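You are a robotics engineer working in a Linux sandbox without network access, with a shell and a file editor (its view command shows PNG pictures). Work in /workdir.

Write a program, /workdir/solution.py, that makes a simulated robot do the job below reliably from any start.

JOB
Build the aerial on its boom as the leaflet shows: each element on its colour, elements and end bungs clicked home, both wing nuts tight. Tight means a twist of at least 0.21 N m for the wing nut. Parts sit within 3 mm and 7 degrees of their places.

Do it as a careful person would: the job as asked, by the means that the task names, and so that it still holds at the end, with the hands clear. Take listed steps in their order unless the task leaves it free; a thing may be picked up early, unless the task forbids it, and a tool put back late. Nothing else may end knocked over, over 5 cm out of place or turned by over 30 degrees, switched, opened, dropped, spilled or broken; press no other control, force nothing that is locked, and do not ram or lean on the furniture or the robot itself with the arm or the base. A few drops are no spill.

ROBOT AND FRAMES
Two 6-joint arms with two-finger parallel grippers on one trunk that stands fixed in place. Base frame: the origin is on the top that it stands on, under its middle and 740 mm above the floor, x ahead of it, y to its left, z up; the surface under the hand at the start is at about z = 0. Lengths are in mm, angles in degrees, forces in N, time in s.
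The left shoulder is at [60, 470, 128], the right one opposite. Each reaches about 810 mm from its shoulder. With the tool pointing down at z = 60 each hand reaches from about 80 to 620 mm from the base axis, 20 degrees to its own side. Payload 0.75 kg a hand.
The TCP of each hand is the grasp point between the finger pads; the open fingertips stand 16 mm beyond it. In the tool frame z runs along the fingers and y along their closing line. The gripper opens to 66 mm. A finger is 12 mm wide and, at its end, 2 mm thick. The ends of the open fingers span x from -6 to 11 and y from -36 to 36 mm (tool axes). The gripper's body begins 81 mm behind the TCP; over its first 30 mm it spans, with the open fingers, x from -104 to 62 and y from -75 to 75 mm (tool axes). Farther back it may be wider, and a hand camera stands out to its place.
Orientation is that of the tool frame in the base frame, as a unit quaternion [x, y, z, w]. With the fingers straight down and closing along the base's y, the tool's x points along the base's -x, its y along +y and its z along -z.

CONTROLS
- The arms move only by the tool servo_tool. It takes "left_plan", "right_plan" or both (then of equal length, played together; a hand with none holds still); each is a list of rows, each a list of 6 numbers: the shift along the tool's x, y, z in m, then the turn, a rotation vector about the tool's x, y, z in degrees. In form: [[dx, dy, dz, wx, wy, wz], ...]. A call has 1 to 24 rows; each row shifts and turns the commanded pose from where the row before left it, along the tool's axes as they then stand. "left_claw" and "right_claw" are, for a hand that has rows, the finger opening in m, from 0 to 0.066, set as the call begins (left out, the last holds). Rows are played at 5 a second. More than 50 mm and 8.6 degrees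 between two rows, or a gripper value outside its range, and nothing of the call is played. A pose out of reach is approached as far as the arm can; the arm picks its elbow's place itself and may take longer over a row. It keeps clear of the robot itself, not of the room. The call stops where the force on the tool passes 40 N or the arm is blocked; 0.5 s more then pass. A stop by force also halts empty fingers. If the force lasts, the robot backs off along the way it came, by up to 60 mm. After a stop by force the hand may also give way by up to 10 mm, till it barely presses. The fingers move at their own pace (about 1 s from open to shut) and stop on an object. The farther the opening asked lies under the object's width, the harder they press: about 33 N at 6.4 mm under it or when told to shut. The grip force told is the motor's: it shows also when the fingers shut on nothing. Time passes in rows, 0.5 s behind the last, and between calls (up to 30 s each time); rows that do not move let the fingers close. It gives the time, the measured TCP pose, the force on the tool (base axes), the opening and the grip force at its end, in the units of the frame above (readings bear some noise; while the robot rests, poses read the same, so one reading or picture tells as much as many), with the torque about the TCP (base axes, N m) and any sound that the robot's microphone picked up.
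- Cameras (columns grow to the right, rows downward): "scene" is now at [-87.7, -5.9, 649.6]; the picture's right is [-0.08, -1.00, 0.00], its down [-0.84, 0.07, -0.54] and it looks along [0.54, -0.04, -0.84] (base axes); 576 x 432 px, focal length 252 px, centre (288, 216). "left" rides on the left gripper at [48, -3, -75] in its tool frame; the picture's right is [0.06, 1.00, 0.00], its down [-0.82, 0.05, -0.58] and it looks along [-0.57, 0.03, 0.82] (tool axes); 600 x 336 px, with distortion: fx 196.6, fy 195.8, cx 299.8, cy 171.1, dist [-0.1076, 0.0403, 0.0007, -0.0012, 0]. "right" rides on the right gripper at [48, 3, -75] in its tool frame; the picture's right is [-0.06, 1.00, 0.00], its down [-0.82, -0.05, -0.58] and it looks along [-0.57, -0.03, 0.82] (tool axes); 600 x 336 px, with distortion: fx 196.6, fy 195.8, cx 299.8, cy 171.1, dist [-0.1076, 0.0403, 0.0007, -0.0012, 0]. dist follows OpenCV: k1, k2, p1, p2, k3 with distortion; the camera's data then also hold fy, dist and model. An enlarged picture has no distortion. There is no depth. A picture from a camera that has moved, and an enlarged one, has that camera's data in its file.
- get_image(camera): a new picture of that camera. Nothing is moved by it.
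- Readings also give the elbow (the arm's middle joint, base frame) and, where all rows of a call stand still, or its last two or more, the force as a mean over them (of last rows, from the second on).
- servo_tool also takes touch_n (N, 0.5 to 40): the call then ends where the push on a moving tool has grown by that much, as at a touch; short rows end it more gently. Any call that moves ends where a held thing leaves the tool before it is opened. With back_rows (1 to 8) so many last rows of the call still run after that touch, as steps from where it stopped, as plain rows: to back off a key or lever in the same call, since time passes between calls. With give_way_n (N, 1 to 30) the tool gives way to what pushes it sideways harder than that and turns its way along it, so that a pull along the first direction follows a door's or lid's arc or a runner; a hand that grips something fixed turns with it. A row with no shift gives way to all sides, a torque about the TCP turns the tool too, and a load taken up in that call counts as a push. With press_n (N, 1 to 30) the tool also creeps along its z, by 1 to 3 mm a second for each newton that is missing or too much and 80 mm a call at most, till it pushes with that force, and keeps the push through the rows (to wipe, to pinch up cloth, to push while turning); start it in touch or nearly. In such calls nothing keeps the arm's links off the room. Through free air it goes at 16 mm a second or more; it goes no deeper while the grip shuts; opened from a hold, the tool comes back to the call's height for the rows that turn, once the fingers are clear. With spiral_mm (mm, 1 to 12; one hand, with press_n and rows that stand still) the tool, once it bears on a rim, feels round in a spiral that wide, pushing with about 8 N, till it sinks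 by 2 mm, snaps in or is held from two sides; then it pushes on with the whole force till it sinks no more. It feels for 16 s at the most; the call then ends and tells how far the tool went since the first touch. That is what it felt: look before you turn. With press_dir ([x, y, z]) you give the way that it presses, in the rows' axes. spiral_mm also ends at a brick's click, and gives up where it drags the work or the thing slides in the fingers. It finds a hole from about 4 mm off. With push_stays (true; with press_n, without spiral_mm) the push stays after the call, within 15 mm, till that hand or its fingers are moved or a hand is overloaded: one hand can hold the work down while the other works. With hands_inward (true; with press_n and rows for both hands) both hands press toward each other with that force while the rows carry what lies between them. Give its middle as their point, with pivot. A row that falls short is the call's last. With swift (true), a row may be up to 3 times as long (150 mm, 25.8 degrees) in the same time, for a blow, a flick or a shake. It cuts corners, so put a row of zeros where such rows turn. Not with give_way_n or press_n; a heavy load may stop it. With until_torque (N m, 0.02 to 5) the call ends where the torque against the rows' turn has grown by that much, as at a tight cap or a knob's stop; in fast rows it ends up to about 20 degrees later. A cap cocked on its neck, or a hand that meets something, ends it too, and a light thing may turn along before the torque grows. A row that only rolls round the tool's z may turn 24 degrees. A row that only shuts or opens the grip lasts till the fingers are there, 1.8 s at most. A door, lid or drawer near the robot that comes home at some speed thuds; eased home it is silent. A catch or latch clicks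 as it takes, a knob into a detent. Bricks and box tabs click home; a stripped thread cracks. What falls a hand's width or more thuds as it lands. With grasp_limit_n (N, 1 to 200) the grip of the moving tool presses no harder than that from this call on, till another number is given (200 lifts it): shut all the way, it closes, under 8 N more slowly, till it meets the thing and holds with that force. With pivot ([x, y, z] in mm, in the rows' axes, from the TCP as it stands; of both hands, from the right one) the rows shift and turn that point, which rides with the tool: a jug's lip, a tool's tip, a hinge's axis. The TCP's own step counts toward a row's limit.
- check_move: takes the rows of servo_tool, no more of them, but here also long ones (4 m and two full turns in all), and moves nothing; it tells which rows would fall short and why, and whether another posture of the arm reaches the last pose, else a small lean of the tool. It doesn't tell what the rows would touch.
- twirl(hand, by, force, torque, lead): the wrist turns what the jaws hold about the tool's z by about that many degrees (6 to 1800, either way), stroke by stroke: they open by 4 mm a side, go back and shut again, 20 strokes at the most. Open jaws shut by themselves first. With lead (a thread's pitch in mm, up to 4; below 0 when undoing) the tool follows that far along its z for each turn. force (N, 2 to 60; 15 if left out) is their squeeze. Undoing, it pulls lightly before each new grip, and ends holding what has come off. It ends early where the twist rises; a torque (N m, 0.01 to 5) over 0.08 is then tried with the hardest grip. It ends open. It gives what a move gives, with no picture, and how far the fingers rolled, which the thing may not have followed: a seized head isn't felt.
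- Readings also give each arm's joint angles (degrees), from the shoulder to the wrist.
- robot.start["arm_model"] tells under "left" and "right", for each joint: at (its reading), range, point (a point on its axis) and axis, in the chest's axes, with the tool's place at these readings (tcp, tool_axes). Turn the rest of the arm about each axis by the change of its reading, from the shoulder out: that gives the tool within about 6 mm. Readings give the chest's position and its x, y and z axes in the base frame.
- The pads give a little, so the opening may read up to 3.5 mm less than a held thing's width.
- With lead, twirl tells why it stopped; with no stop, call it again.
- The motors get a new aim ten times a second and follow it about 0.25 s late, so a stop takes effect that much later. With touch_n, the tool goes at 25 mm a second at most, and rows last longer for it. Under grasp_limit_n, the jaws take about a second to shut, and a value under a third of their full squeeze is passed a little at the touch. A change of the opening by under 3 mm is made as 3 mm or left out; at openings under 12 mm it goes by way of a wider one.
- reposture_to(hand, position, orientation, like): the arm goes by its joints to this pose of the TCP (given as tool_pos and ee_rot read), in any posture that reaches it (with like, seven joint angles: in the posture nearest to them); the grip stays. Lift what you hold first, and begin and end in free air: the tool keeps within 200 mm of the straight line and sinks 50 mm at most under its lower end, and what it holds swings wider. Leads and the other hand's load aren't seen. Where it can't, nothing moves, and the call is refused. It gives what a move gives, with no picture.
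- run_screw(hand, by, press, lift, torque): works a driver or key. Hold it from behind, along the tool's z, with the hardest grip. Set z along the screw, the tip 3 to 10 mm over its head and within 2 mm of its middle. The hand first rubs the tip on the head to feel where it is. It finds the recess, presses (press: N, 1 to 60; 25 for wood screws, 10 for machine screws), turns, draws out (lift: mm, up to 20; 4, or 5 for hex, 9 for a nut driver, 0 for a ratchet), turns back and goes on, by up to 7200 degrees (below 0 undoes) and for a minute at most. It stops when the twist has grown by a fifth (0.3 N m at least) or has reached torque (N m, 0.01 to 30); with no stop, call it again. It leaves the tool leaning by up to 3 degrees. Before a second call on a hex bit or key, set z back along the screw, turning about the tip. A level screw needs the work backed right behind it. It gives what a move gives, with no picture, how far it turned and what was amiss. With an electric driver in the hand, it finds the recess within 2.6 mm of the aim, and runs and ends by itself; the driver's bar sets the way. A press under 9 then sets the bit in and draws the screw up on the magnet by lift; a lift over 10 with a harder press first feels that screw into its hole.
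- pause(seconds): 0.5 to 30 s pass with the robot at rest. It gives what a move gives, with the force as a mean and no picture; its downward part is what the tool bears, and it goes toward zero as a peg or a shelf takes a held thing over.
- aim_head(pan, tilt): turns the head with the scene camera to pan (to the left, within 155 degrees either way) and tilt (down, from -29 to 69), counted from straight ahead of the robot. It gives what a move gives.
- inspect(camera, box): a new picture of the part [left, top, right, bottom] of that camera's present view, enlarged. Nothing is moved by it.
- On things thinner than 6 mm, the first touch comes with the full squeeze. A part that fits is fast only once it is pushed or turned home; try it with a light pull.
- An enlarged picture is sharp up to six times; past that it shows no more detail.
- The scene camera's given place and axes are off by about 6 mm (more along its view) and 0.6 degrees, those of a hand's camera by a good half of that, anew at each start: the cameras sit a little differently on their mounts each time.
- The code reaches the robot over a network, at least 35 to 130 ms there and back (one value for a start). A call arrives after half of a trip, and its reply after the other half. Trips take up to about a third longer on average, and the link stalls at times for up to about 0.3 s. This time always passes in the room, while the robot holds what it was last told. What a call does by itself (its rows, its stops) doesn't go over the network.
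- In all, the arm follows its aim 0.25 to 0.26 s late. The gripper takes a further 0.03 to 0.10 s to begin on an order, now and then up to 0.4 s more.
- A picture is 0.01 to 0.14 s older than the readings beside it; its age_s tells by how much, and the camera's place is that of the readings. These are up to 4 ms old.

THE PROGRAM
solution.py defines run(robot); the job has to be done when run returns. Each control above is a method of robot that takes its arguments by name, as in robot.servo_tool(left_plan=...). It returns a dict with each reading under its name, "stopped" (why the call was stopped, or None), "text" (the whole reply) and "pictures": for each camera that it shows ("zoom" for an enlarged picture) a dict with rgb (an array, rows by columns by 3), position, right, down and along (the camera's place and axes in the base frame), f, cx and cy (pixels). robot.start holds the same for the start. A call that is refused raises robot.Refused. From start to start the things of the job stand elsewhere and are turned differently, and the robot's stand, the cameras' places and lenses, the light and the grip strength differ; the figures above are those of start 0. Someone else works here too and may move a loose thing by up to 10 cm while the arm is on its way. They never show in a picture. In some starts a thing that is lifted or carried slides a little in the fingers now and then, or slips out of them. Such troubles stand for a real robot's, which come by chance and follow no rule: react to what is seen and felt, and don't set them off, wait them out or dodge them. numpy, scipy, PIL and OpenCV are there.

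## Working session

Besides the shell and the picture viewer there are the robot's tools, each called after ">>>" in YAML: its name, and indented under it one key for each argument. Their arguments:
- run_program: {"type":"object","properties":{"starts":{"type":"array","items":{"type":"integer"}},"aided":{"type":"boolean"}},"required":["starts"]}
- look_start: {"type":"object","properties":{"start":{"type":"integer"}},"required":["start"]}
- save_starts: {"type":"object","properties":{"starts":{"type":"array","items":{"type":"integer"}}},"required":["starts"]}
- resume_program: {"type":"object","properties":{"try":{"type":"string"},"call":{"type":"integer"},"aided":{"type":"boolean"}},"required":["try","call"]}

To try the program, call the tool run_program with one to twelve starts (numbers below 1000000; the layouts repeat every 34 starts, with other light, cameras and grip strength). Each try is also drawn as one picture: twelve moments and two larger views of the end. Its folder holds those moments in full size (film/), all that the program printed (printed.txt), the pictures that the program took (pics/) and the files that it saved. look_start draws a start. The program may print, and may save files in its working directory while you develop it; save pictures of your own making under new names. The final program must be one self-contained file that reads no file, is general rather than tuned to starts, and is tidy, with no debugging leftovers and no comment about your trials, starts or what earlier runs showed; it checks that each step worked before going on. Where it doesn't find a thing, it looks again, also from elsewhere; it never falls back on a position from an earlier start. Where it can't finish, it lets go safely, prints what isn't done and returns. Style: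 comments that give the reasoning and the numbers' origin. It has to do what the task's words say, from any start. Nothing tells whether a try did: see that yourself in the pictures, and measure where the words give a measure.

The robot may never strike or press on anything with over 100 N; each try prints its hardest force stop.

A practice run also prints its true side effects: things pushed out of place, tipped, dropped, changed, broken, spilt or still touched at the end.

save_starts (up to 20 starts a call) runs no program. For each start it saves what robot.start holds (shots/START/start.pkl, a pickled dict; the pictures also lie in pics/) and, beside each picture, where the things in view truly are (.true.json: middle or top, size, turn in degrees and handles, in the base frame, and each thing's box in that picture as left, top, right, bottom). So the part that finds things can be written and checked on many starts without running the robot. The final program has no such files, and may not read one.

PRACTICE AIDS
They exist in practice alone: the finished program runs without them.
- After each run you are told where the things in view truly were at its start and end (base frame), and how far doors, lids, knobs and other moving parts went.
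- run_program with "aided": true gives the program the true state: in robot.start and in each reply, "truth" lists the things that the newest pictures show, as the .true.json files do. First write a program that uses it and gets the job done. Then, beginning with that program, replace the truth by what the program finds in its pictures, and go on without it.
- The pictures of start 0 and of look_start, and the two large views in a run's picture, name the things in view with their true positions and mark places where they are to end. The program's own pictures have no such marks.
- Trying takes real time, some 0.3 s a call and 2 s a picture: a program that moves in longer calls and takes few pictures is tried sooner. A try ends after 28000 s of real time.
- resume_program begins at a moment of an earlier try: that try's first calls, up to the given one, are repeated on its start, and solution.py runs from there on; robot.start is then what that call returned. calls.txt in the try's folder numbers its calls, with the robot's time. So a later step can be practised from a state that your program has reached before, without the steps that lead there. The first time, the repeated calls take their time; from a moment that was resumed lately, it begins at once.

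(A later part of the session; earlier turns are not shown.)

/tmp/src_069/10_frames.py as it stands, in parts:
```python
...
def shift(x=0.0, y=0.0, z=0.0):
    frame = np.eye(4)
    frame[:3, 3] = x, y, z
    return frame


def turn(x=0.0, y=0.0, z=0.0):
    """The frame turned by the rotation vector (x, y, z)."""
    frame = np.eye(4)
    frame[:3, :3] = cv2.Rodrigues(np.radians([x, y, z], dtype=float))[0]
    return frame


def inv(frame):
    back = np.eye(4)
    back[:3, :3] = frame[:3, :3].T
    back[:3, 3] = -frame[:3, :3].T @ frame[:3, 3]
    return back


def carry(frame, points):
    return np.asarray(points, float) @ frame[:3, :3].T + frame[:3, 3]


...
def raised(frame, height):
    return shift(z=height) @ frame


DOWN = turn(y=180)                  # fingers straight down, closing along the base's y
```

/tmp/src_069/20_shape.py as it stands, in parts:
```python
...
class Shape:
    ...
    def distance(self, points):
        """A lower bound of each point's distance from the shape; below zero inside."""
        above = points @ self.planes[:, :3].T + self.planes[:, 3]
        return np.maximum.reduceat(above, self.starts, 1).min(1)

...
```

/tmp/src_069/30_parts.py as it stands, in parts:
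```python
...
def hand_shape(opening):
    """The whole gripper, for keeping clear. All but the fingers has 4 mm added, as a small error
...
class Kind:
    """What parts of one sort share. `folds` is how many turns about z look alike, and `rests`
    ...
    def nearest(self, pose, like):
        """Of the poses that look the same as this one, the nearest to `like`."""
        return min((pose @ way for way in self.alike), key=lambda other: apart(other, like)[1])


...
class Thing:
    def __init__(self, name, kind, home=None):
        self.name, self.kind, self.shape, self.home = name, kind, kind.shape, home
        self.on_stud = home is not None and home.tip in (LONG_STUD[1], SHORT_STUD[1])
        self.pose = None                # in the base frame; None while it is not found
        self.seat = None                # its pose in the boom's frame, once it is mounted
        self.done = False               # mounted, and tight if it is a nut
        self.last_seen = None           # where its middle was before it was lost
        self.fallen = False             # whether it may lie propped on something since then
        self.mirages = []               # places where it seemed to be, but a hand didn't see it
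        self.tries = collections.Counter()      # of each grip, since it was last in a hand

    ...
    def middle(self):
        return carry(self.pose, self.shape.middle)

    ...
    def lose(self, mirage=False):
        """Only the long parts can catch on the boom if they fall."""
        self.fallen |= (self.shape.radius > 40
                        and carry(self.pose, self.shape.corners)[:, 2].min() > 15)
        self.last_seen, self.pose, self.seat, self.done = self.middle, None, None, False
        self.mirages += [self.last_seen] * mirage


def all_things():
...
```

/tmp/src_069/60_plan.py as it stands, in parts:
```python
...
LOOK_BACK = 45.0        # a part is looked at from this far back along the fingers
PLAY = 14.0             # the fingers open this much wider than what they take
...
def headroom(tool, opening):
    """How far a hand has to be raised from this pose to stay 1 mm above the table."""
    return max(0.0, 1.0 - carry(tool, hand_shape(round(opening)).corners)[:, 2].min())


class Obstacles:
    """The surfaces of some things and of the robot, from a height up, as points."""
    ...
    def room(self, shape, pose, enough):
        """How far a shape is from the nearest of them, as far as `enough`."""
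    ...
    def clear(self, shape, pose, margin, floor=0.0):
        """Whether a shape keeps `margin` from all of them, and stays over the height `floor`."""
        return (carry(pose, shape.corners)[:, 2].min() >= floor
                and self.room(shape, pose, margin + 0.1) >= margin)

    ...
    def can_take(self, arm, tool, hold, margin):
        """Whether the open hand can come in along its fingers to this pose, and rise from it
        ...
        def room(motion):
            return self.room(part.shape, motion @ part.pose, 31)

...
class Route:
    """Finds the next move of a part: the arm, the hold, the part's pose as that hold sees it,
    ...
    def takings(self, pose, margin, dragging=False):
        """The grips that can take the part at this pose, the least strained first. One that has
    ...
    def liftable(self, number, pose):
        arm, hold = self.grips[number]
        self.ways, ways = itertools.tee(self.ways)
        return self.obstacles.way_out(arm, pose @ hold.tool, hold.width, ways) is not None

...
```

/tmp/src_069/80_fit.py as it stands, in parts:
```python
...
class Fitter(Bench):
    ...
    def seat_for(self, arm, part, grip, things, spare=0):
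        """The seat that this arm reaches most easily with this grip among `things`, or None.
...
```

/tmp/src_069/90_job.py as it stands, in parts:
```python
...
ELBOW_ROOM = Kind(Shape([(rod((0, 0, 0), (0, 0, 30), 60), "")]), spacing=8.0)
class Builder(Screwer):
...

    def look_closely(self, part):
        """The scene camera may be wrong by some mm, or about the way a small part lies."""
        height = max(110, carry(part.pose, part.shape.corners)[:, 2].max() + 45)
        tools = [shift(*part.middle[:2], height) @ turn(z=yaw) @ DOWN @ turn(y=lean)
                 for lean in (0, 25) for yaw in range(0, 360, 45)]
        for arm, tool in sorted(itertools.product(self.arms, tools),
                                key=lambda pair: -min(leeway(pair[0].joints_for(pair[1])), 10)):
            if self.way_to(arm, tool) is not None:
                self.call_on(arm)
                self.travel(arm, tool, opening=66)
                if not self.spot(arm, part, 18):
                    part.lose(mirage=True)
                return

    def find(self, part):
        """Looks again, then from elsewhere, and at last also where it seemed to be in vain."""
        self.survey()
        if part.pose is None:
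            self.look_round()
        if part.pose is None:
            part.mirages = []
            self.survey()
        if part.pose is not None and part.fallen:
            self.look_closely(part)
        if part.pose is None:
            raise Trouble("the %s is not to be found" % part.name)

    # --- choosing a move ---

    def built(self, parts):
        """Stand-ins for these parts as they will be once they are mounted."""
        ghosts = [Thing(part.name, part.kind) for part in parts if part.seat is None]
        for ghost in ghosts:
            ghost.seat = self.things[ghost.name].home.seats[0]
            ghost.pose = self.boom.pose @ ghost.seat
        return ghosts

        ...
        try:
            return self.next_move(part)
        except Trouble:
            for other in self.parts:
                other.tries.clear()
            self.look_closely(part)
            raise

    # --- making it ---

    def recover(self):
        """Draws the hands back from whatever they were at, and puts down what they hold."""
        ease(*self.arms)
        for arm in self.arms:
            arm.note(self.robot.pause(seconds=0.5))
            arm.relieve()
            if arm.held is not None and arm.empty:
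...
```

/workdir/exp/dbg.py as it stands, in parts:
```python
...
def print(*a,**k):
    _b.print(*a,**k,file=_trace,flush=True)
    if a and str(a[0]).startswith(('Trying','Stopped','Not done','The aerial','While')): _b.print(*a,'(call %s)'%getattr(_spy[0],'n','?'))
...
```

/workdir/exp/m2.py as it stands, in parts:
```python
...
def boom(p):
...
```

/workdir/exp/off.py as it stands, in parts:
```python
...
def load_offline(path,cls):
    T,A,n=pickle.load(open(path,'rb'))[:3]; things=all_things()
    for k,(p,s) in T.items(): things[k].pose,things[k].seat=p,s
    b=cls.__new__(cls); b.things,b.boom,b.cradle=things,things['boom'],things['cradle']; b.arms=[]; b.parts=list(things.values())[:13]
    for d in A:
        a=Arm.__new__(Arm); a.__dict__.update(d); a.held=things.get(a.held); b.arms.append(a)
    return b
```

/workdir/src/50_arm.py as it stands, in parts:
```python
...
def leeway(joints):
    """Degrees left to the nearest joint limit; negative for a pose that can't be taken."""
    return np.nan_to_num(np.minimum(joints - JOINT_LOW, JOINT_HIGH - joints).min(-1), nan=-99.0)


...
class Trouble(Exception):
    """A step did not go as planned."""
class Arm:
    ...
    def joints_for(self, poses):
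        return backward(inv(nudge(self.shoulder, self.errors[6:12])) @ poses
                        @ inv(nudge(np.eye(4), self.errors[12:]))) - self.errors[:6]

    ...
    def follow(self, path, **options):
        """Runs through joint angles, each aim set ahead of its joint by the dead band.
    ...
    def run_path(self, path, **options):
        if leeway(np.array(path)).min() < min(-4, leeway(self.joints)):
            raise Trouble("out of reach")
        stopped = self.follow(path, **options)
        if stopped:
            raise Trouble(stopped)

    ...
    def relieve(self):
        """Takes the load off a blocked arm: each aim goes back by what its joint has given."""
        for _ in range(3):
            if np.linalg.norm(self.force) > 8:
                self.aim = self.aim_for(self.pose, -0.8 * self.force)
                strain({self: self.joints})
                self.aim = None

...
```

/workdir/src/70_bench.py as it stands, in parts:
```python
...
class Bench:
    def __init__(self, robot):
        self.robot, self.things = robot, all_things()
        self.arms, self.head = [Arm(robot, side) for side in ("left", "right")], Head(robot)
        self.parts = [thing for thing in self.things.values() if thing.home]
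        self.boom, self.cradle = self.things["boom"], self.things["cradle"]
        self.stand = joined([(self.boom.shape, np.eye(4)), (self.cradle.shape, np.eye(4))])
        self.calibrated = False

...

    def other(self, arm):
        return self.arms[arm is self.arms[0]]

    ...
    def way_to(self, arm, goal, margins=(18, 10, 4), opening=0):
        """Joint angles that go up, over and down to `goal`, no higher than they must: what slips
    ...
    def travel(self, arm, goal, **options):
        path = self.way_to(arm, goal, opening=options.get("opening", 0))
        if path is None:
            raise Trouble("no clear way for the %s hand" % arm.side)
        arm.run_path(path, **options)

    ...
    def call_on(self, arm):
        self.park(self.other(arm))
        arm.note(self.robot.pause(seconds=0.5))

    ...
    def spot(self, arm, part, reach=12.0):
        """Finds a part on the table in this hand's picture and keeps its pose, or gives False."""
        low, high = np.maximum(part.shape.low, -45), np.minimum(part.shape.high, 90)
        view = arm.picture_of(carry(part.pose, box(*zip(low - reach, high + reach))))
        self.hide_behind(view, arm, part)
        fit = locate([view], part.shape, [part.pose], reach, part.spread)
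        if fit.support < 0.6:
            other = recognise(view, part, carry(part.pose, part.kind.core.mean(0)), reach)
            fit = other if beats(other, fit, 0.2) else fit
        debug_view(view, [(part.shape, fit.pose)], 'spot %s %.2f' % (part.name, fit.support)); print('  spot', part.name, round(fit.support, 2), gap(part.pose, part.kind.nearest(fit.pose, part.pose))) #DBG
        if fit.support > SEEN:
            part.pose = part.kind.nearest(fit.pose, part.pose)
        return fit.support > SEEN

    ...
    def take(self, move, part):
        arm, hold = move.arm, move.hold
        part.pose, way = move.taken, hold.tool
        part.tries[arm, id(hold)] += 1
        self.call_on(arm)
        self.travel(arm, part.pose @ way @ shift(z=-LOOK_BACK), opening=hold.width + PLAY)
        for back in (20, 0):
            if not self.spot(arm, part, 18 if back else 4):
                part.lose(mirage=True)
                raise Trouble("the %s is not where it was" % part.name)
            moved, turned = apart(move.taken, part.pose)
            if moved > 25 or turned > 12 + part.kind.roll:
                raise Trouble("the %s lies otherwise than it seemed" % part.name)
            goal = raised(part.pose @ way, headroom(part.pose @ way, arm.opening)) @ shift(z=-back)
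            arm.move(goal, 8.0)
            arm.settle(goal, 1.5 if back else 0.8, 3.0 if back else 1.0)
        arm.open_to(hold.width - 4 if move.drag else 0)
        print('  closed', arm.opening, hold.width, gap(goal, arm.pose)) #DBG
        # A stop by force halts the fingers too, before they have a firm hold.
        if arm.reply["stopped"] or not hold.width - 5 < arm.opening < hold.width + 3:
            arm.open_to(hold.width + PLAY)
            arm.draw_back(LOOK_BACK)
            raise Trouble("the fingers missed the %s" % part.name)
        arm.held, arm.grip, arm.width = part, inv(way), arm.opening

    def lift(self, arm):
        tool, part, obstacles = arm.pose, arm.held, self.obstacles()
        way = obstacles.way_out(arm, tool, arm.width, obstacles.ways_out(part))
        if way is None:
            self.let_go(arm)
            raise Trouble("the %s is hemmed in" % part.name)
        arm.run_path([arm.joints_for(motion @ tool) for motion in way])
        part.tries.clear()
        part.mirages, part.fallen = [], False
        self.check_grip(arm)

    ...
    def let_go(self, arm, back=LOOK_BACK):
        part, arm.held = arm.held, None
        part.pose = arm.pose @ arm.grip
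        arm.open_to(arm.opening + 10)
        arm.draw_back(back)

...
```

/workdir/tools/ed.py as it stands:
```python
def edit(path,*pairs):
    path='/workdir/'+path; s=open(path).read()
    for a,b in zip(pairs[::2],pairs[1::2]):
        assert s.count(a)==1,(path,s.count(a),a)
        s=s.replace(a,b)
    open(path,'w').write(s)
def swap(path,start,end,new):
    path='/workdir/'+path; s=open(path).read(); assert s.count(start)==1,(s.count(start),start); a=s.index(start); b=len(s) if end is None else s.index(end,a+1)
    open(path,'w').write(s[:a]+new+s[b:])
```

```bash
cd /workdir && cat /tmp/p139.py; echo ------; cat /tmp/p139b.py; echo ------; cat exp/off.py; echo -----; cat tools/x.sh tools/r.sh tools/final.py /tmp/extra.py tools/ed.py; ls runs/070_start139 | head -30; grep -n "MOVE\|Trying\|Stopped" runs/070_start139/trace.txt | head -60
```

```text
exec(open('/workdir/exp/off.py').read())
import time
np.set_printoptions(precision=1,suppress=True,linewidth=200)
b=load_offline(sys.argv[1],Builder)
for p in b.parts:
    t=time.time(); print(p.name,None if p.pose is None else p.middle, 'trapped',p.pose is not None and b.trapped(p), round(time.time()-t,1))
bung=b.parts[0]
print('bung move',b.move_of(bung))
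part=b.things['block']
ghosts = b.built(b.parts[:b.parts.index(part)])
fixed = [t for t in b.things.values() if t.seat is not None or not t.home]
route = Route(b.arms, part, Obstacles(fixed + ghosts), 6)
print('takings',[(n,route.liftable(n,p)) for n,p in route.takings(part.pose,6)], part.pose)
for nm in ('block','second nut'):
  try:
    t=time.time(); r=b.next_move(b.things[nm],b.things[nm]); print(nm,'->',r[0].name,r[1].arm.side,r[1].put[:3,3],time.time()-t)
  except Trouble as e: print(nm,e,time.time()-t)
------
exec(open('/workdir/exp/off.py').read())
import time
np.set_printoptions(precision=1,suppress=True,linewidth=200)
b=load_offline(sys.argv[1],Builder)
part=b.things['second nut']; print(part.pose, b.boom.pose[:3,3])
things=[t for t in b.things.values() if t is not part]
ghosts=b.built(b.parts[:b.parts.index(part)])
among=[t for t in things if t.seat is not None or not t.home]
later=Obstacles(things+ghosts+b.elbow_room(part))
for margin in (5,2,.5):
    r=Route(b.arms,part,Obstacles(things),margin,later)
    tk=r.takings(part.pose,margin); dr=r.takings(part.pose,margin,True)
    nh=len(part.kind.holds)
    print(margin,'takings',[(r.grips[n][0].side[0],n%nh,r.grips[n][1].use,r.liftable(n,p)) for n,p in tk],'drag',[(r.grips[n][0].side[0],n%nh) for n,p in dr])
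    onward=[n for n,(a,h) in enumerate(r.grips) if h.use=='mount' and b.seat_for(a,part,inv(h.tool),among,spare=2) is not None]
    print(' onward',onward)
    r.lay_out(b.boom.pose@part.home.seats[0],part.kind.lays); print(' places',len(r.places))
    reached=set(onward)
    while onward:
        for n,p in tk: print('  meet',n,r.reach(n).any(1).sum(), None if (m:=r.meeting(n,onward)) is None else m[:3,3])
        onward=[n for n,(_,h) in enumerate(r.grips) if h.use in('mount','move') and n not in reached and r.meeting(n,onward) is not None]; reached.update(onward); print(' onward',onward)
    if margin<3:
        ways=list(itertools.islice(r.obstacles.ways_out(part,lifting=False),150)); print(' ways',len(ways),[bool(r.takings(w[-1]@part.pose,12)) for w in ways[:30]])
        print(' drag',r.drag() is not None)
------
"""offline helpers: a bench without robot"""
exec(open('/workdir/tools/dev.py').read())
def debug_view(*a): pass
def fake_arm(side,errors=None):
    a=Arm.__new__(Arm); a.side=side; a.sign=1 if side=='left' else -1; a.shoulder=shift(60,470*a.sign,128.1); a.errors=np.zeros(18) if errors is None else errors
    a.held=a.grip=None; a.opening=66; a.width=0; a.joints=a.joints_for(shift(250,470*a.sign,300)@DOWN); return a
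def load_offline(path,cls):
    T,A,n=pickle.load(open(path,'rb'))[:3]; things=all_things()
    for k,(p,s) in T.items(): things[k].pose,things[k].seat=p,s
    b=cls.__new__(cls); b.things,b.boom,b.cradle=things,things['boom'],things['cradle']; b.arms=[]; b.parts=list(things.values())[:13]
    for d in A:
        a=Arm.__new__(Arm); a.__dict__.update(d); a.held=things.get(a.held); b.arms.append(a)
    return b
-----
#!/bin/bash
/workdir/tools/build.sh exp/dbg.py exp/state.py "$@"
#!/bin/bash
# r.sh runs/NNN_startK/stateN.pkl : debug build that resumes
echo "RESUME='/workdir/$1'" > /tmp/resume.py; shift; /workdir/tools/x.sh /tmp/resume.py "$@"
import glob,re
out=[]
for f in sorted(glob.glob('/workdir/src/*.py')):
    for l in open(f):
        if l.rstrip().endswith('#DBG'): continue
        out.append(l.replace('#REAL ',''))
open('/workdir/solution.py','w').write(''.join(out))
print(len(out),'lines')
DEBUG_TROUBLES=10
def edit(path,*pairs):
    path='/workdir/'+path; s=open(path).read()
    for a,b in zip(pairs[::2],pairs[1::2]):
        assert s.count(a)==1,(path,s.count(a),a)
        s=s.replace(a,b)
    open(path,'w').write(s)
def swap(path,start,end,new):
    path='/workdir/'+path; s=open(path).read(); assert s.count(start)==1,(s.count(start),start); a=s.index(start); b=len(s) if end is None else s.index(end,a+1)
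    open(path,'w').write(s[:a]+new+s[b:])
calls.txt
film
film.png
log.txt
pics
printed.txt
solution.py
state0.pkl
state123.pkl
state155.pkl
state185.pkl
state213.pkl
state242.pkl
state272.pkl
state303.pkl
state332.pkl
state349.pkl
state376.pkl
state402.pkl
state431.pkl
state461.pkl
state489.pkl
state518.pkl
state547.pkl
state575.pkl
state604.pkl
state634.pkl
state665.pkl
state690.pkl
state719.pkl
32:MOVE 102 block right 0 mount [ 459. -162.    8.] [230. -50.]
41:MOVE 132 block right 0 mount [230. -48.   8.] [170.  10.]
50:MOVE 164 block left 0 mount [170.  10.   9.] [170.  10.]
59:MOVE 194 block left 0 mount [171.   9.   7.] [170.  10.]
68:MOVE 222 block left 0 mount [169.  11.   8.] [170.  10.]
77:MOVE 251 block left 0 mount [170.  10.   8.] [170.  10.]
86:MOVE 281 block left 0 mount [168.  10.   7.] [170.  10.]
95:MOVE 312 block left 0 mount [169.   9.   7.] [170.  10.]
104:MOVE 341 block left 0 mount [169.  11.   7.] [170.  10.]
106:Trying again: the block is not where it was
110:MOVE 359 block right 0 mount [227. -50.   8.] [170.  10.]
119:MOVE 385 block left 0 mount [170.  11.   9.] [170.  10.]
128:MOVE 411 block left 0 mount [170.   8.   7.] [170.  10.]
137:MOVE 440 block left 0 mount [172.  10.   7.] [170.  10.]
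146:MOVE 470 block left 0 mount [169.  10.   7.] [170.  10.]
155:MOVE 498 block left 0 mount [170.  10.   7.] [170.  10.]
164:MOVE 527 block left 0 mount [170.  11.   7.] [170.  10.]
173:MOVE 556 block left 0 mount [170.  11.   8.] [170.  10.]
182:MOVE 584 block left 0 mount [170.  11.   7.] [170.  10.]
191:MOVE 613 block left 0 mount [170.  11.   7.] [170.  10.]
200:MOVE 643 block left 0 mount [170.   9.   7.] [170.  10.]
209:MOVE 674 block left 0 mount [169.  11.   7.] [170.  10.]
218:MOVE 699 block left 0 mount [170.   8.   8.] [170.  10.]
227:MOVE 728 block left 0 mount [171.  10.   8.] [170.  10.]
236:MOVE 758 block left 0 mount [171.  10.   7.] [170.  10.]
245:MOVE 789 block left 0 mount [170.  11.   7.] [170.  10.]
254:MOVE 818 block left 0 mount [169.  10.   7.] [170.  10.]
263:MOVE 849 block left 0 mount [170.  10.   7.] [170.  10.]
272:MOVE 881 block left 0 mount [169.  11.   8.] [170.  10.]
281:MOVE 910 block left 0 mount [170.   9.   7.] [170.  10.]
290:MOVE 939 block left 0 mount [170.  10.   8.] [170.  10.]
297:Stopped: the first bung can't be fitted
```

```bash
cd /workdir && time python3 /tmp/p139b.py runs/070_start139/state185.pkl; sed -n 1,60p runs/070_start139/trace.txt; cat runs/070_start139/printed.txt | tail -40
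```

```text
[[  0.1  -0.    1.  340.8]
 [  1.   -0.3  -0.1 -31.9]
 [  0.3   1.    0.    6.8]
 [  0.    0.    0.    1. ]] [373.  -59.2   0. ]
5 takings [] drag []
 onward [0, 5]
 places 7776
 onward [30, 31, 50, 51, 70, 75, 100, 101, 120, 121]
 onward [32, 35, 52, 55, 102, 105, 122, 125]
 onward []
2 takings [] drag []
 onward [0, 5]
 places 7776
 onward [30, 31, 50, 51, 70, 75, 100, 101, 120, 121]
 onward [32, 35, 52, 55, 102, 105, 122, 125]
 onward []
 ways 150 [False, True, True, True, True, False, True, True, True, True, True, True, True, True, True, True, True, True, True, True, True, True, True, True, True, True, True, True, True, True]
 drag False
0.5 takings [] drag []
 onward [0, 5]
 places 7776
 onward [30, 31, 50, 51, 70, 75, 100, 101, 120, 121]
 onward [32, 35, 52, 55, 102, 105, 122, 125]
 onward []
 ways 150 [False, True, True, True, True, False, True, True, True, True, True, True, True, True, True, True, True, True, True, True, True, True, True, True, True, True, True, True, True, True]
 drag False
STATE 0 wall 3 cpu 3 sim 0
[v1]stand 0.7467504113903853 [ 0.    0.    0.61  0.26  0.1  -0.  ]
[v2]leaflet 0.95 0.53 [650.09  -4.64] [ 0.09  3.36 -0.47 -0.01 -0.05  1.02]
[v3]  search reflector [  29. -699.] 0.12 0.0
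[v4]  search reflector [  24. -713.] 0.07 0.0
[v5]  search reflector [  19. -727.] 0.09 0.09
[v6]  search reflector [  12. -739.] 0.09 0.08
[v7]  search reflector [427. 390.] 0.2 0.17
[v8]  search reflector [365. 285.] 0.61 0.61
[v9]  search dipole [  29. -699.] 0.1 0.0
[v10]  search dipole [  24. -713.] 0.12 0.0
[v11]  search dipole [  19. -727.] 0.11 0.0
[v12]  search dipole [  12. -739.] 0.12 0.0
[v13]  search dipole [427. 390.] 0.62 0.62
[v14]  search red element [ 305. -492.] 0.71 0.69
[v15]  search yellow element [ 285. -312.] 0.6 0.6
[v16]  search green element [ 424. -237.] 0.73 0.71
[v17]  search blue element [ 611. -405.] 0.77 0.73
[v18]  search white element [ -80. -143.] 0.2 0.05
[v19]  search white element [ 365. -588.] 0.56 0.56
[v20]  search cover [  37. -229.] 0.94 0.92
[v21]  search block [ 456. -160.] 0.81 0.8
[v22]  search first bung [270. 132.] 0.84 0.84
[v23]  search second bung [ 280. -136.] 0.87 0.87
[v24]  search first nut [ -79. -709.] 0.04 0.0
[v25]  search first nut [116. -89.] 0.75 0.66
[v26]  search second nut [ -79. -709.] 0.03 0.0
[v27]  search second nut [348. -28.] 0.65 0.47
[v28][v29][v30][v31][v32][v33][v34]calib left [-0.6  -0.28 -0.37  0.52  0.69  1.65 -0.4   4.67 -0.93  0.05  0.34 -0.01  1.   -0.12  0.01 -0.26 -0.12  0.02] [array([ 1.8,  0.8,  3. ,  1. ,  0.4, -0.4]), array([-0.2,  0.1,  0.2, -0. , -0. ,  0. ]), array([ 0. , -0.8, -0.9,  0. , -0. ,  0.1]), array([ 0.2, -0.1, -0.2, -0. ,  0.1,  0.1]), array([ 0.1,  0.1,  0. ,  0.1,  0.1, -0. ]), array([ 3. ,  0. ,  2.6, -0.2,  2.5, -0.1]), array([-0.5, -0.4, -0.4, -0. , -0.2,  0.1])] [True, True, True, True, True, True, True]
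[v35][v36][v37][v38][v39][v40][v41]calib right [ -1.24  -0.79   0.12   2.1   -2.4    3.9  -15.97   2.03   2.68  -0.2    0.78  -0.01   1.78   0.21   0.45  -0.05  -0.25   0.04] [array([-0.2,  0.1,  0.6,  0.1, -0.2, -0.1]), array([ 2.4, -0.2,  2.3,  0. ,  1.6, -0. ]), array([ 0.1,  0.5, -0.4, -0. ,  0. ,  0.1]), array([ 0.1,  0.7, -0.3, -0.2,  0.1, -0.2]), array([-0.2, -0.9, -1.3,  0.5, -0. ,  0. ]), array([ 1.8,  0.8,  1.4, -0.3,  2.1, -0.2]), array([-0.8, -0.1,  0.2,  0. , -0.6, -0.1])] [True, True, True, True, True, True, True]
[v42]  slide 0.81 [ 0.13 -0.24 -0.1   0.01 -0.    0.01] 0.0
MOVE 102 block right 0 mount [ 459. -162.    8.] [230. -50.]
[v43]  spot block 0.93 [-0.5   0.13 -0.36 -0.15 -0.15 -0.48]
[v44]  spot block 0.89 [-0.27  0.08  0.16  0.19  0.23 -0.08]
  closed 25.3 26 [-0.62  0.3  -0.14  0.14  0.1  -0.18]
[v45]  grip block 0.89 [-0.67 -0.03 -0.32  0.04 -1.07 -0.11] 25.3
[v46]  grip block 0.89 [ 0.   -0.    0.01  0.03  0.13 -0.07] 25.3
[v47]  spot block 0.93 [ 0.27  1.78  0.03  0.02  0.24 -0.28]
STATE 123 wall 236 cpu 61 sim 256
[v48]  slide 0.81 [ 0.13 -0.24 -0.1   0.01 -0.    0.01] 0.0
MOVE 132 block right 0 mount [230. -48.   8.] [170.  10.]
[v49]  spot block 0.93 [ 0.2   0.14 -0.02  0.   -0.06 -0.03]
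[v50]  spot block 0.9 [-0.21 -0.14  0.33  0.    0.32  0.05]
  closed 25.3 26 [-0.18  0.09 -0.73  0.2  -0.18 -0.04]
[v51]  grip block 0.89 [-0.55 -0.02 -1.1   0.   -0.77 -0.09] 25.3
[v52]  grip block 0.9 [ 0.01  0.01 -0.04 -0.03 -0.04 -0.07] 25.3
[v53]  spot block 0.92 [-0.16 -0.16  0.34 -0.01  0.21 -0.2 ]
STATE 155 wall 281 cpu 65 sim 304
[v54]  slide 0.81 [ 0.13 -0.24 -0.09  0.01 -0.    0.01] 0.0
MOVE 164 block left 0 mount [170.  10.   9.] [170.  10.]
[v55]  spot block 0.92 [ 0.18 -1.49 -1.18 -0.16 -0.35 -0.2 ]
[v56]  spot block 0.89 [-0.07 -0.22  0.62 -0.04  0.11  0.15]
  closed 25.3 26 [ 0.54  0.03 -0.49 -0.48 -0.21 -0.08]
[v57]  grip block 0.9 [ 0.45  0.07 -0.17 -0.19 -0.52  0.17] 25.3
[v58]  grip block 0.88 [ 0.05  0.04 -0.02 -0.12  0.42 -0.24] 25.3
[v59]  spot block 0.9 [ 0.47 -1.12 -0.88  0.26  0.3  -0.12]
STATE 185 wall 327 cpu 70 sim 354
[v60]  slide 0.81 [ 0.14 -0.25 -0.1   0.01 -0.    0.01] 0.0
MOVE 194 block left 0 mount [171.   9.   7.] [170.  10.]
[v61]  spot block 0.91 [ 0.16 -0.3  -0.08 -0.05  0.04  0.05]
Trying again: the block is not where it was (call 345)
Stopped: the first bung can't be fitted (call 960)
Not done: first bung, second bung, red element, yellow element, green element, blue element, white element, dipole, block, cover, reflector, first nut, second nut (call 966)
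real	0m10.078s
user	0m13.171s
sys	0m0.204s
```

```bash
cd /workdir && cat > /tmp/p139c.py <<'E'
exec(open('/workdir/exp/off.py').read())
np.set_printoptions(precision=1,suppress=True,linewidth=200)
b=load_offline(sys.argv[1],Builder)
part=b.things['second nut']
fixed=[t for t in b.things.values() if not t.home]
ob=Obstacles(fixed)
for dx in (0,-2):
  pose=shift(dx)@part.pose
  print('dx',dx)
  for i,h in enumerate(part.kind.holds):
    for w,way in enumerate(part.kind.alike):
        tool=pose@way@h.tool
        if tool[2,2]>-0.6: continue
        lift=headroom(tool,h.width+PLAY)
        t=raised(tool,lift)
        rooms=[ob.room(hand_shape(round(h.width+PLAY)),t@shift(z=-k),20) for k in (0,15,30,45)]
        if min(rooms)>-2: print(i,h.use,w,'z',tool[:3,2].round(2),'lift %.1f'%lift,np.array(rooms),[round(float(leeway(a.joints_for(t)))) for a in b.arms],[ob.can_take(a,t,h,.5) for a in b.arms])
E
python3 /tmp/p139c.py runs/070_start139/state185.pkl; grep -n "nut" runs/070_start139/calls.txt | head; ls runs/070_start139/film | head -20
```

```text
dx 0
16 drag 0 z [ 0.   0.3 -1. ] lift 5.0 [-1.8  2.5  6.8 11.7] [-99, 33] [False, False]
18 drag 0 z [ 0.4  0.2 -0.9] lift 6.6 [ 6.9 12.4 17.4 20. ] [0, 23] [False, True]
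20 drag 0 z [ 0.6  0.2 -0.8] lift 7.7 [ 6.9 15.5 20.  20. ] [11, 24] [True, True]
22 drag 0 z [ 0.8  0.1 -0.6] lift 8.6 [ 7.7 19.9 20.  20. ] [15, 33] [True, True]
23 drag 0 z [ 0.   0.3 -1. ] lift 5.0 [ 0.6  5.5  8.4 11.8] [-99, 34] [False, True]
25 drag 0 z [ 0.4  0.2 -0.9] lift 6.6 [ 6.4 12.  16.  20. ] [1, 22] [False, True]
27 drag 0 z [ 0.6  0.2 -0.8] lift 7.7 [ 6.7 14.4 20.  20. ] [11, 24] [True, True]
29 drag 0 z [ 0.8  0.1 -0.6] lift 10.6 [ 8.2 20.  20.  20. ] [14, 33] [True, True]
40 drag 0 z [ 0.4  0.5 -0.8] lift 13.2 [ 0.5  6.7 13.3 19.6] [-99, -1] [False, False]
41 drag 0 z [ 0.4  0.5 -0.8] lift 13.1 [ 0.5  6.4 12.4 18.3] [-99, -2] [False, False]
44 drag 0 z [ 0.6  0.4 -0.7] lift 13.2 [ 1.6 10.3 18.8 20. ] [-99, 9] [False, True]
45 drag 0 z [ 0.6  0.4 -0.7] lift 13.1 [ 1.4  9.5 20.  20. ] [-99, 10] [False, True]
60 drag 0 z [ 0.3 -0.  -0.9] lift 0.2 [-0.7  5.2 10.4 15.4] [19, 28] [False, False]
61 drag 0 z [ 0.3 -0.  -0.9] lift 0.2 [-0.7  7.3 10.7 14. ] [19, 28] [False, False]
64 drag 0 z [ 0.6 -0.1 -0.8] lift 0.2 [-0.4 11.9 18.4 20. ] [22, 29] [False, False]
65 drag 0 z [ 0.6 -0.1 -0.8] lift 0.1 [-0.4 11.9 17.9 20. ] [22, 29] [False, False]
68 drag 0 z [ 0.7 -0.1 -0.7] lift 0.2 [ 0.3 14.2 20.  20. ] [22, 27] [False, False]
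69 drag 0 z [ 0.7 -0.1 -0.7] lift 1.5 [ 0.7 15.1 20.  20. ] [21, 27] [True, True]
dx -2
16 drag 0 z [ 0.   0.3 -1. ] lift 5.0 [-1.   3.7  8.7 13.6] [-99, 33] [False, False]
18 drag 0 z [ 0.4  0.2 -0.9] lift 6.6 [ 8.9 14.1 19.4 20. ] [0, 23] [False, True]
20 drag 0 z [ 0.6  0.2 -0.8] lift 7.7 [ 8.7 16.9 20.  20. ] [11, 24] [True, True]
22 drag 0 z [ 0.8  0.1 -0.6] lift 8.6 [ 9.2 20.  20.  20. ] [15, 33] [True, True]
23 drag 0 z [ 0.   0.3 -1. ] lift 5.0 [ 1.6  7.4 10.4 13.8] [-99, 34] [False, True]
25 drag 0 z [ 0.4  0.2 -0.9] lift 6.6 [ 8.4 14.  17.6 20. ] [2, 22] [False, True]
27 drag 0 z [ 0.6  0.2 -0.8] lift 7.7 [ 7.9 16.2 20.  20. ] [12, 25] [True, True]
29 drag 0 z [ 0.8  0.1 -0.6] lift 10.6 [ 9.3 20.  20.  20. ] [15, 33] [True, True]
40 drag 0 z [ 0.4  0.5 -0.8] lift 13.2 [ 2.5  8.7 15.1 20. ] [-99, -2] [False, False]
41 drag 0 z [ 0.4  0.5 -0.8] lift 13.1 [ 2.3  7.8 13.8 19.7] [-99, -2] [False, False]
44 drag 0 z [ 0.6  0.4 -0.7] lift 13.2 [ 3.5 12.  20.  20. ] [-99, 9] [False, True]
45 drag 0 z [ 0.6  0.4 -0.7] lift 13.1 [ 3.1 11.  20.  20. ] [-99, 10] [False, True]
60 drag 0 z [ 0.3 -0.  -0.9] lift 0.2 [-0.5  7.2 12.1 17.3] [19, 28] [False, False]
61 drag 0 z [ 0.3 -0.  -0.9] lift 0.2 [-0.5  9.2 12.4 16. ] [19, 28] [False, False]
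64 drag 0 z [ 0.6 -0.1 -0.8] lift 0.2 [ 0.3 12.9 20.  20. ] [22, 29] [False, False]
65 drag 0 z [ 0.6 -0.1 -0.8] lift 0.1 [ 0.3 12.9 20.  20. ] [22, 29] [False, False]
68 drag 0 z [ 0.7 -0.1 -0.7] lift 0.2 [ 1.8 15.7 20.  20. ] [22, 27] [True, True]
69 drag 0 z [ 0.7 -0.1 -0.7] lift 1.5 [ 2.1 16.6 20.  20. ] [22, 27] [True, True]
00_0s.png
01_44s.png
02_83s.png
03_142s.png
04_244s.png
05_387s.png
06_541s.png
07_749s.png
08_929s.png
09_1150s.png
10_1345s.png
11_1574s.png
```

```bash
cd /workdir && ls -d runs/*_start3 runs/*_start37 runs/*_start71 runs/*_start105 runs/*_start139 2>/dev/null; for d in runs/*_start3 runs/*_start37 runs/*_start71 runs/*_start105; do echo "== $d"; cat $d/trace.txt $d/printed.txt 2>/dev/null | grep -n "drag\|second nut\|built\|Stopped" | head -24; done
```

```text
runs/022_start3
runs/043_start37
runs/047_start37
runs/051_start37
runs/052_start37
runs/054_start37
runs/057_start37
runs/060_start71
runs/069_start139
runs/070_start139
== runs/022_start3
== runs/043_start37
19:[v19]  search second nut [340. -30.] 0.68 0.45
152:MOVE 440 second nut right 40 free [342. -35.   7.] [165.  62.]
153:[v102]  spot second nut 0.75 [-0.83  0.55  0.48 -0.57 -0.09  0.51]
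154:[v103]  spot second nut 0.81 [ 0.03  0.47  0.14  0.2   0.07 -0.02]
156:[v104]  grip second nut 0.4 [ 5.31 -1.8  -0.1  -1.13 -0.44 -3.36] 7.4
157:[v105]  grip second nut 0.64 [-0.01  0.04 -0.16 12.11 -6.87 -7.02] 7.4
158:[v106]  spot second nut 0.68 [ -0.18  -0.82   0.54  -8.15 -14.54  -0.08]
450:MOVE 1309 second nut left 30 move [170.  69.   7.] [178.  75.]
451:[v267]  spot second nut 0.72 [-1.12 -1.48  2.32 -0.44 -1.02 -0.26]
452:[v268]  spot second nut 0.74 [ 0.17 -0.03 -0.4   0.07  0.58  0.08]
454:[v269]  grip second nut 0.63 [ 0.38  0.11 -0.57  0.1  -0.34  0.44] 7.0
455:[v270]  grip second nut 0.73 [ 0.1  -0.09 -0.15 -0.57  0.32 -0.22] 7.0
456:[v271]  spot second nut 0.64 [ -0.06  -0.36   1.85 -14.01  -7.29  -0.16]
460:MOVE 1339 second nut left 30 move [170.  70.   9.] [178.  75.]
461:[v274]  spot second nut 0.67 [ 0.48  0.08  0.67 -0.38 -0.02 -0.31]
462:[v275]  spot second nut 0.74 [-0.06  0.05 -0.15 -0.25 -0.28  0.21]
464:[v276]  grip second nut 0.73 [ 0.43  0.02  2.6  -0.6  -0.16  0.26] 7.0
465:[v277]  grip second nut 0.75 [-0.04 -0.02  0.08  0.27 -0.02 -0.04] 7.0
466:[v278]  spot second nut 0.64 [  0.11   0.88   2.46 -14.4   -7.52  -0.02]
470:MOVE 1369 second nut left 35 move [170.  71.   9.] [178.  95.]
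471:[v281]  spot second nut 0.61 [-1.46 -0.32  0.3  -0.67 -0.85  0.27]
472:[v282]  spot second nut 0.75 [-0.09 -0.15 -0.41  0.49 -0.16 -0.03]
474:[v283]  grip second nut 0.63 [ 1.59 -0.19  1.42  0.38 -0.13  0.18] 7.0
475:[v284]  grip second nut 0.67 [ 0.36  0.15  0.98  0.29  4.88 -0.33] 7.0
== runs/047_start37
20:[v20]  search second nut [339. -33.] 0.71 0.53
415:[v241]  spot second nut 0.85 [-0.69 -0.34  2.43  0.62  0.05  0.92]
416:Trying again: no hand can get at the second nut
420:[v244]  spot second nut 0.85 [-0.18 -0.09  0.66  0.69  0.01  0.2 ]
421:Trying again: no hand can get at the second nut
425:[v247]  spot second nut 0.85 [ 0.31  0.06 -0.05 -0.3   0.2  -0.06]
426:Trying again: no hand can get at the second nut
430:[v250]  spot second nut 0.85 [-0.22 -0.02  0.16  0.02  0.21 -0.01]
431:Trying again: no hand can get at the second nut
435:[v253]  spot second nut 0.86 [ 0.13 -0.04  0.03 -0.2   0.2  -0.05]
436:Trying again: no hand can get at the second nut
437:Stopped: debug limit
439:Not done: second nut
== runs/051_start37
12:MOVE 123 second nut right 52 drag [342. -35.   7.] [296. -19.]
13:[v8]  spot second nut 0.71 [-1.16 -0.11  0.6   0.19 -0.42  1.19]
14:[v9]  spot second nut 0.73 [ 0.    0.36 -0.35 -0.16 -0.21 -0.23]
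18:Not done: first bung, second bung, red element, yellow element, green element, blue element, white element, dipole, block, cover, reflector, first nut, second nut
== runs/052_start37
3:MOVE 121 second nut right 52 drag [342. -35.   7.] [296. -19.]
4:[v2]  spot second nut 0.69 [-0.87  0.06  0.59  0.53 -0.45  1.35]
5:[v3]  spot second nut 0.73 [-0.29 -0.02 -0.17 -0.38 -0.25 -0.35]
7:Trying again: the fingers missed the second nut
10:MOVE 146 second nut right 52 drag [341. -35.   7.] [301.  -7.]
11:[v5]  spot second nut 0.68 [  2.64   2.01   0.38 -17.72   1.75  10.88]
12:[v6]  spot second nut 0.73 [ 0.02  0.33 -0.62  0.56 -0.03  0.28]
14:Trying again: the fingers missed the second nut
17:MOVE 172 second nut right 54 drag [344. -31.   7.] [304.  -5.]
18:[v8]  spot second nut 0.76 [-0.56  2.03 -0.28 -0.95 -0.73  6.19]
19:[v9]  spot second nut 0.81 [-0.17 -0.13 -0.03  0.21  0.06  0.21]
21:  dragged [ 30.15 -25.79  -1.3   -0.11   0.21  -0.13] 7.8 stopped in row 3 (right hand): the held thing left the tool; the commanded pose is now the measured one
22:[v10]  spot second nut 0.68 [ 4.27  0.13 -1.43 -1.07 -2.91 14.8 ]
24:Not done: first bung, second bung, red element, yellow element, green element, blue element, white element, dipole, block, cover, reflector, first nut, second nut
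== runs/054_start37
3:MOVE 121 second nut left 32 drag [-37.59  13.68] [342. -35.   7.] mount
4:[v2]  spot second nut 0.75 [-0.34  0.74  2.56 -0.59  0.61  0.52]
5:[v3]  spot second nut 0.86 [-0.14 -0.01 -0.24  0.41  0.3  -0.05]
7:  dragged [  0.68  -1.28 -15.29   0.19   0.07  -0.09] [ 2.9 -6.7 -1.1] None
8:[v4]  spot second nut 0.0 [ -1.66 -29.3   -0.76  36.75 -83.55 -13.6 ]
11:[v6]  search second nut [340. -33.] 0.52 0.4
23:Not done: first bung, second bung, red element, yellow element, green element, blue element, white element, dipole, block, cover, reflector, first nut, second nut
== runs/057_start37
3:MOVE 121 second nut right 25 drag [342. -35.   7.] [296. -19.]
4:[v2]  spot second nut 0.9 [-0.24 -0.13  1.38  3.5   0.08  1.08]
5:[v3]  spot second nut 0.84 [ 0.37  0.04 -0.53 -2.64  0.3  -0.06]
7:  dragged [ 2.73 -1.46 -2.52 -0.43 -0.29 -0.17] 31.6 None
8:[v4]  spot second nut 0.69 [  0.01   1.94  -0.75 -16.93   3.29   0.92]
11:MOVE 146 second nut left 10 free [308. -19.   7.] [170.  79.]
12:[v6]  spot second nut 0.69 [-0.66  0.84  0.83 -2.29  0.36 -0.36]
13:[v7]  spot second nut 0.81 [-0.01  0.21  0.05  0.59 -0.08  0.05]
15:[v8]  grip second nut 0.82 [ 1.33  0.19  0.86 -0.19  1.26  0.63] 8.5
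16:[v9]  grip second nut 0.62 [ 0.08  0.04 -0.24 -0.4   0.17 -0.32] 8.5
17:[v10]  spot second nut 0.7 [-0.48 -1.44  2.76  0.01  1.52  0.02]
30:Not done: first bung, second bung, red element, yellow element, green element, blue element, white element, dipole, block, cover, reflector, first nut, second nut
== runs/060_start71
22:[v22]  search second nut [339. -21.] 0.66 0.45
36:MOVE 125 second nut right 25 drag [341. -25.   7.] [294.  -9.]
37:[v44]  spot second nut 0.86 [ 0.27 -0.76  1.81  2.07  0.34  2.18]
38:[v45]  spot second nut 0.78 [ 0.4   0.15 -0.44 -0.43  0.87 -0.02]
40:  dragged [ 5.25 -4.83 -2.76 -0.81 -0.27  0.12] 31.8 None
41:[v46]  spot second nut 0.67 [-0.6  -0.67  0.45 -1.78 -0.08 -2.9 ]
44:MOVE 155 second nut right 52 move [307. -20.   7.] [148.  35.]
45:[v48]  spot second nut 0.54 [-0.9   0.22 -0.95 12.82 -2.97  0.61]
46:[v49]  spot second nut 0.57 [-0.35  0.55  1.65  4.1  -1.43  0.83]
48:Trying again: the fingers missed the second nut
51:MOVE 179 second nut right 32 move [305. -19.   8.] [140.  49.]
52:[v51]  spot second nut 0.64 [-0.33 -0.55  0.3   2.36 -0.75  0.43]
53:[v52]  spot second nut 0.65 [-0.13 -0.07 -0.35 -0.23 -0.14  0.04]
55:[v53]  grip second nut 0.62 [-0.45 -0.12  0.39  0.48  0.61 -0.68] 7.0
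56:[v54]  grip second nut 0.59 [ 0.03  0.09 -0.17  0.79  0.14  0.15] 7.0
57:[v55]  spot second nut 0.67 [-0.07  0.74  1.99 -0.5  -0.32 -1.86]
438:MOVE 1261 second nut right 31 move [140.  41.   9.] [140. -20.]
439:[v252]  spot second nut 0.69 [ 1.33 -1.43 -0.48  1.02  0.5   0.06]
440:[v253]  spot second nut 0.71 [ 0.18 -0.49 -0.03  0.21 -0.21 -0.31]
442:[v254]  grip second nut 0.66 [-1.08 -0.15 -0.47 -0.71 -0.59  0.66] 7.0
443:[v255]  grip second nut 0.79 [ 0.07  0.24  0.13 -0.33  0.44 -0.34] 7.0
444:[v256]  spot second nut 0.64 [0.8  0.65 1.91 0.21 0.12 0.11]
448:MOVE 1297 second nut left 0 mount [141. -19.  11.] mount
449:[v259]  spot second nut 0.65 [ 1.42 -1.78  0.09 -0.18  0.22  0.74]
== runs/*_start105
```

```bash
cd /workdir && cp -r src /tmp/src_pre17 && cat > /tmp/e1.py <<'E'
import sys; sys.path.insert(0,'/workdir/tools')
from ed import *
edit('src/30_parts.py',
'''    def __init__(self, name, kind, home=None):
''','''    def __init__(self, name, kind, home=None, pose=None):
''',
'''        self.pose = None                # in the base frame; None while it is not found
''','''        self.pose = pose                # in the base frame; None while it is not found
        self.seen_closely = False       # whether a hand has looked at it since it was found
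''',
'''        self.mirages += [self.last_seen] * mirage
''','''        self.mirages += [self.last_seen] * mirage
        self.seen_closely = False
''')
edit('src/70_bench.py',
'''    def other(self, arm):
''','''    def caught(self, part):
        """Whether a part runs through the cradle, so that it would take force to free it. One that
        only touches the cradle may seem to be up to 2.5 mm inside it."""
        points = carry(inv(self.cradle.pose) @ part.pose, part.kind.cloud)
        return part.seen_closely and self.cradle.shape.distance(points).min() < -5

    def other(self, arm):
''',
'''            part.pose = part.kind.nearest(fit.pose, part.pose)
        return''','''            part.pose, part.seen_closely = part.kind.nearest(fit.pose, part.pose), True
        return''',
'''                raise Trouble("the %s lies otherwise than it seemed" % part.name)
''','''                raise Trouble("the %s lies otherwise than it seemed" % part.name)
            if self.caught(part):
                raise Trouble("the %s is caught in the cradle" % part.name)
''',
'''        arm.run_path([arm.joints_for(motion @ tool) for motion in way])
        part.tries.clear()
''','''        stopped = arm.follow([arm.joints_for(motion @ tool) for motion in way])
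        if stopped:
            if not arm.empty and arm.pose[2, 3] < tool[2, 3] + 12:      # it is stuck: no more pull
                arm.relieve()
                self.let_go(arm)
            raise Trouble(stopped)
        part.tries.clear()
''')
swap('src/90_job.py','    def look_closely(self, part):','    def find(self, part):','''    def look_closely(self, part):
        """The scene camera may be wrong by some mm, or about the way a small part lies."""
        height = max(110, carry(part.pose, part.shape.corners)[:, 2].max() + 45)
        tools = [shift(*part.middle[:2], height) @ turn(z=yaw) @ DOWN @ turn(y=lean)
                 for lean in (0, 25) for yaw in range(0, 360, 45)]
        for arm, tool in sorted(itertools.product(self.arms, tools),
                                key=lambda pair: -min(leeway(pair[0].joints_for(pair[1])), 10)):
            if self.way_to(arm, tool, opening=66) is not None:
                self.call_on(arm)
                self.travel(arm, tool, opening=66)
                if not self.spot(arm, part, 18):
                    part.lose(mirage=True)
                    raise Trouble("the %s is not where it seemed to be" % part.name)
                return

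''')
edit('src/90_job.py',
'''        if part.pose is not None and part.fallen:
            self.look_closely(part)
        if part.pose is None:
            raise Trouble("the %s is not to be found" % part.name)
''','''        if part.pose is None:
            raise Trouble("the %s is not to be found" % part.name)
        if part.fallen:
            self.look_closely(part)
''')
swap('src/90_job.py','    def built(self, parts):','    # --- making it ---','''    def built_before(self, part):
        """Stand-ins for the loose parts that come before this one, as they will be mounted."""
        ghosts = [copy.copy(other) for other in self.parts[:self.parts.index(part)]
                  if other.seat is None]
        for ghost in ghosts:
            ghost.pose = self.boom.pose @ ghost.home.seats[0]
        return ghosts

    def fixed(self):
        return [thing for thing in self.things.values() if thing.seat is not None or not thing.home]

    def trapped(self, part):
        """Whether the parts that come before this one would keep the hands from it."""
        ghosts = self.built_before(part)
        if Obstacles(ghosts).tree.query(part.middle)[0] > part.shape.radius + 120:
            return False
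        route = Route(self.arms, part, Obstacles(self.fixed() + ghosts), 6)
        return not any(route.liftable(*taking) for taking in route.takings(part.pose, 6))

    @staticmethod
    def room_for(part, move=None):
        """Stand-ins for the space that a hand needs round a part, and for a planned move of it."""
        room = [Thing("room", ELBOW_ROOM, pose=shift(*part.middle[:2]))]
        if move is not None:
            hand = Kind(hand_shape(round(move.hold.width + PLAY)), spacing=8.0)
            room += [Thing("hand", hand, pose=pose @ move.hold.tool @ shift(z=-back))
                     for pose in (move.taken, move.put) if pose is not None
                     for back in (0, LOOK_BACK)]
        return room

    def move_of(self, part, room=None, without=()):
        """The next move of a part toward its seat, or aside if it is to leave some `room` clear."""
        if self.caught(part):
            return None
        things = [thing for thing in self.things.values()
                  if thing is not part and thing not in without]
        later, among = None, things
        if room is not None:
            later, among = Obstacles(things + self.built_before(part) + room), self.fixed()
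        for margin in (5, 2, 0.5):
            move = Route(self.arms, part, Obstacles(things), margin, later).next_move(
                self.boom.pose @ part.home.seats[0],
                lambda arm, grip: self.seat_for(arm, part, grip, among, spare=2) is not None)
            if move is not None:
                return move
        return None

    def next_move(self, part, room=None, waiting=()):
        """Gives a part and its move: this part, or else the loose one that is in its way. None if
        there is neither."""
        move = self.move_of(part, room)
        if move is None and not part.seen_closely:
            self.look_closely(part)
            move = self.move_of(part, room)
        if move is not None:
            return part, move
        places = np.array([part.middle,
                           carry(self.boom.pose @ part.home.seats[0], part.shape.middle)])
        away = {other: other.shape.distance(carry(inv(other.pose), places)).min()
                for other in self.parts
                if other.seat is None and other.pose is not None and other is not part}
        others = sorted((other for other in away if away[other] < part.shape.radius + 150),
                        key=away.get)
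        for count, other in enumerate(others):
            move = None if other in waiting else self.move_of(part, room, others[:count + 1])
            if move is not None:
                return self.next_move(other, self.room_for(part, move), (*waiting, part))
        return None

    def choose(self, part):
        """Parts that would be trapped are put aside first, while they can still be reached. For
        one that can't be, there may be room when more is mounted."""
        for other in self.parts[self.parts.index(part) + 1:]:
            if other.pose is not None and other.seat is None and self.trapped(other):
                choice = self.next_move(other, self.room_for(other))
                if choice is not None:
                    return choice
        choice = self.next_move(part)
        if choice is None:
            for other in self.parts:
                other.tries.clear()
            part.seen_closely = False
            raise Trouble("no hand can get at the %s" % part.name)
        return choice

''')
E
python3 /tmp/e1.py; grep -n "self.built(\|elbow_room\|look_closely\|\.seat is None" src/*.py | head -40; cat exp/state.py; cat tools/pl.sh
```

```text
src/70_bench.py:139:                    view.blockers.append((thing.shape, pose, 1.5 if thing.seat is None else 0.5))
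src/80_fit.py:101:        loose = Obstacles([thing for thing in things if thing.seat is None])
src/90_job.py:129:    def look_closely(self, part):
src/90_job.py:155:            self.look_closely(part)
src/90_job.py:162:                  if other.seat is None]
src/90_job.py:211:            self.look_closely(part)
src/90_job.py:219:                if other.seat is None and other.pose is not None and other is not part}
src/90_job.py:232:            if other.pose is not None and other.seat is None and self.trapped(other):
src/90_job.py:278:        if part.seat is None:

import time as _time
_t0=_time.time()
def tell(robot,*names,cam='scene'):
    r=robot.get_image(camera=cam); tr=r.get('truth') or []; tr=tr['things'] if isinstance(tr,dict) else tr
    for t in tr:
        if any(n in t['name'] for n in names): print('   TRUTH',t['name'],t['centre'],t['yaw'],t.get('tilt'),{k:v for k,v in t.items() if k not in('name','centre','yaw','tilt','box','size')})
def save_state(b,robot):
    pickle.dump(({k:(t.pose,t.seat) for k,t in b.things.items()},[{k:(v.name if k=='held' and v else v) for k,v in a.__dict__.items() if k!='robot'} for a in b.arms],robot.n,(b.head.error,b.head.lens),
       {k:v for k,v in b.__dict__.items() if k not in('robot','things','arms','head','parts','boom','cradle','stand')}),open('state%d.pkl'%robot.n,'wb'))
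    print('STATE',robot.n,'wall %.0f'%(_time.time()-_t0),'cpu %.0f'%_time.process_time(),'sim %.0f'%getattr(robot,'t',0))
def load_state(robot,path):
    T,A,robot.n,H,rest=pickle.load(open(path,'rb'))
    real=Arm.__init__
    def fake(self,robot,side): pass
    Arm.__init__=fake; b=Builder(robot); Arm.__init__=real
    for k,(p,s) in T.items(): b.things[k].pose,b.things[k].seat,b.things[k].done=p,s,s is not None and 'nut' not in k
    for k in DONE: b.things[k].done=True
    b.head.error,b.head.lens=H; b.__dict__.update(rest)
    r=robot.pause(seconds=.5)
    for a,d in zip(b.arms,A):
        a.clicked=False; a.__dict__.update(d); a.robot=robot; a.held=b.things.get(a.held); a.note(r)
    return b
RESUME=None
DONE=()
DEBUG_TROUBLES=6
#!/bin/bash
cd /workdir; export OMP_NUM_THREADS=1 OPENBLAS_NUM_THREADS=1
(python3 exp/p2.py 0 1 2 3 4 5 6 7 8 9 > /tmp/o1.txt 2>&1 &  python3 exp/p2.py 10 11 12 13 14 15 16 17 18 19 > /tmp/o2.txt 2>&1; wait); cat /tmp/o1.txt /tmp/o2.txt
```

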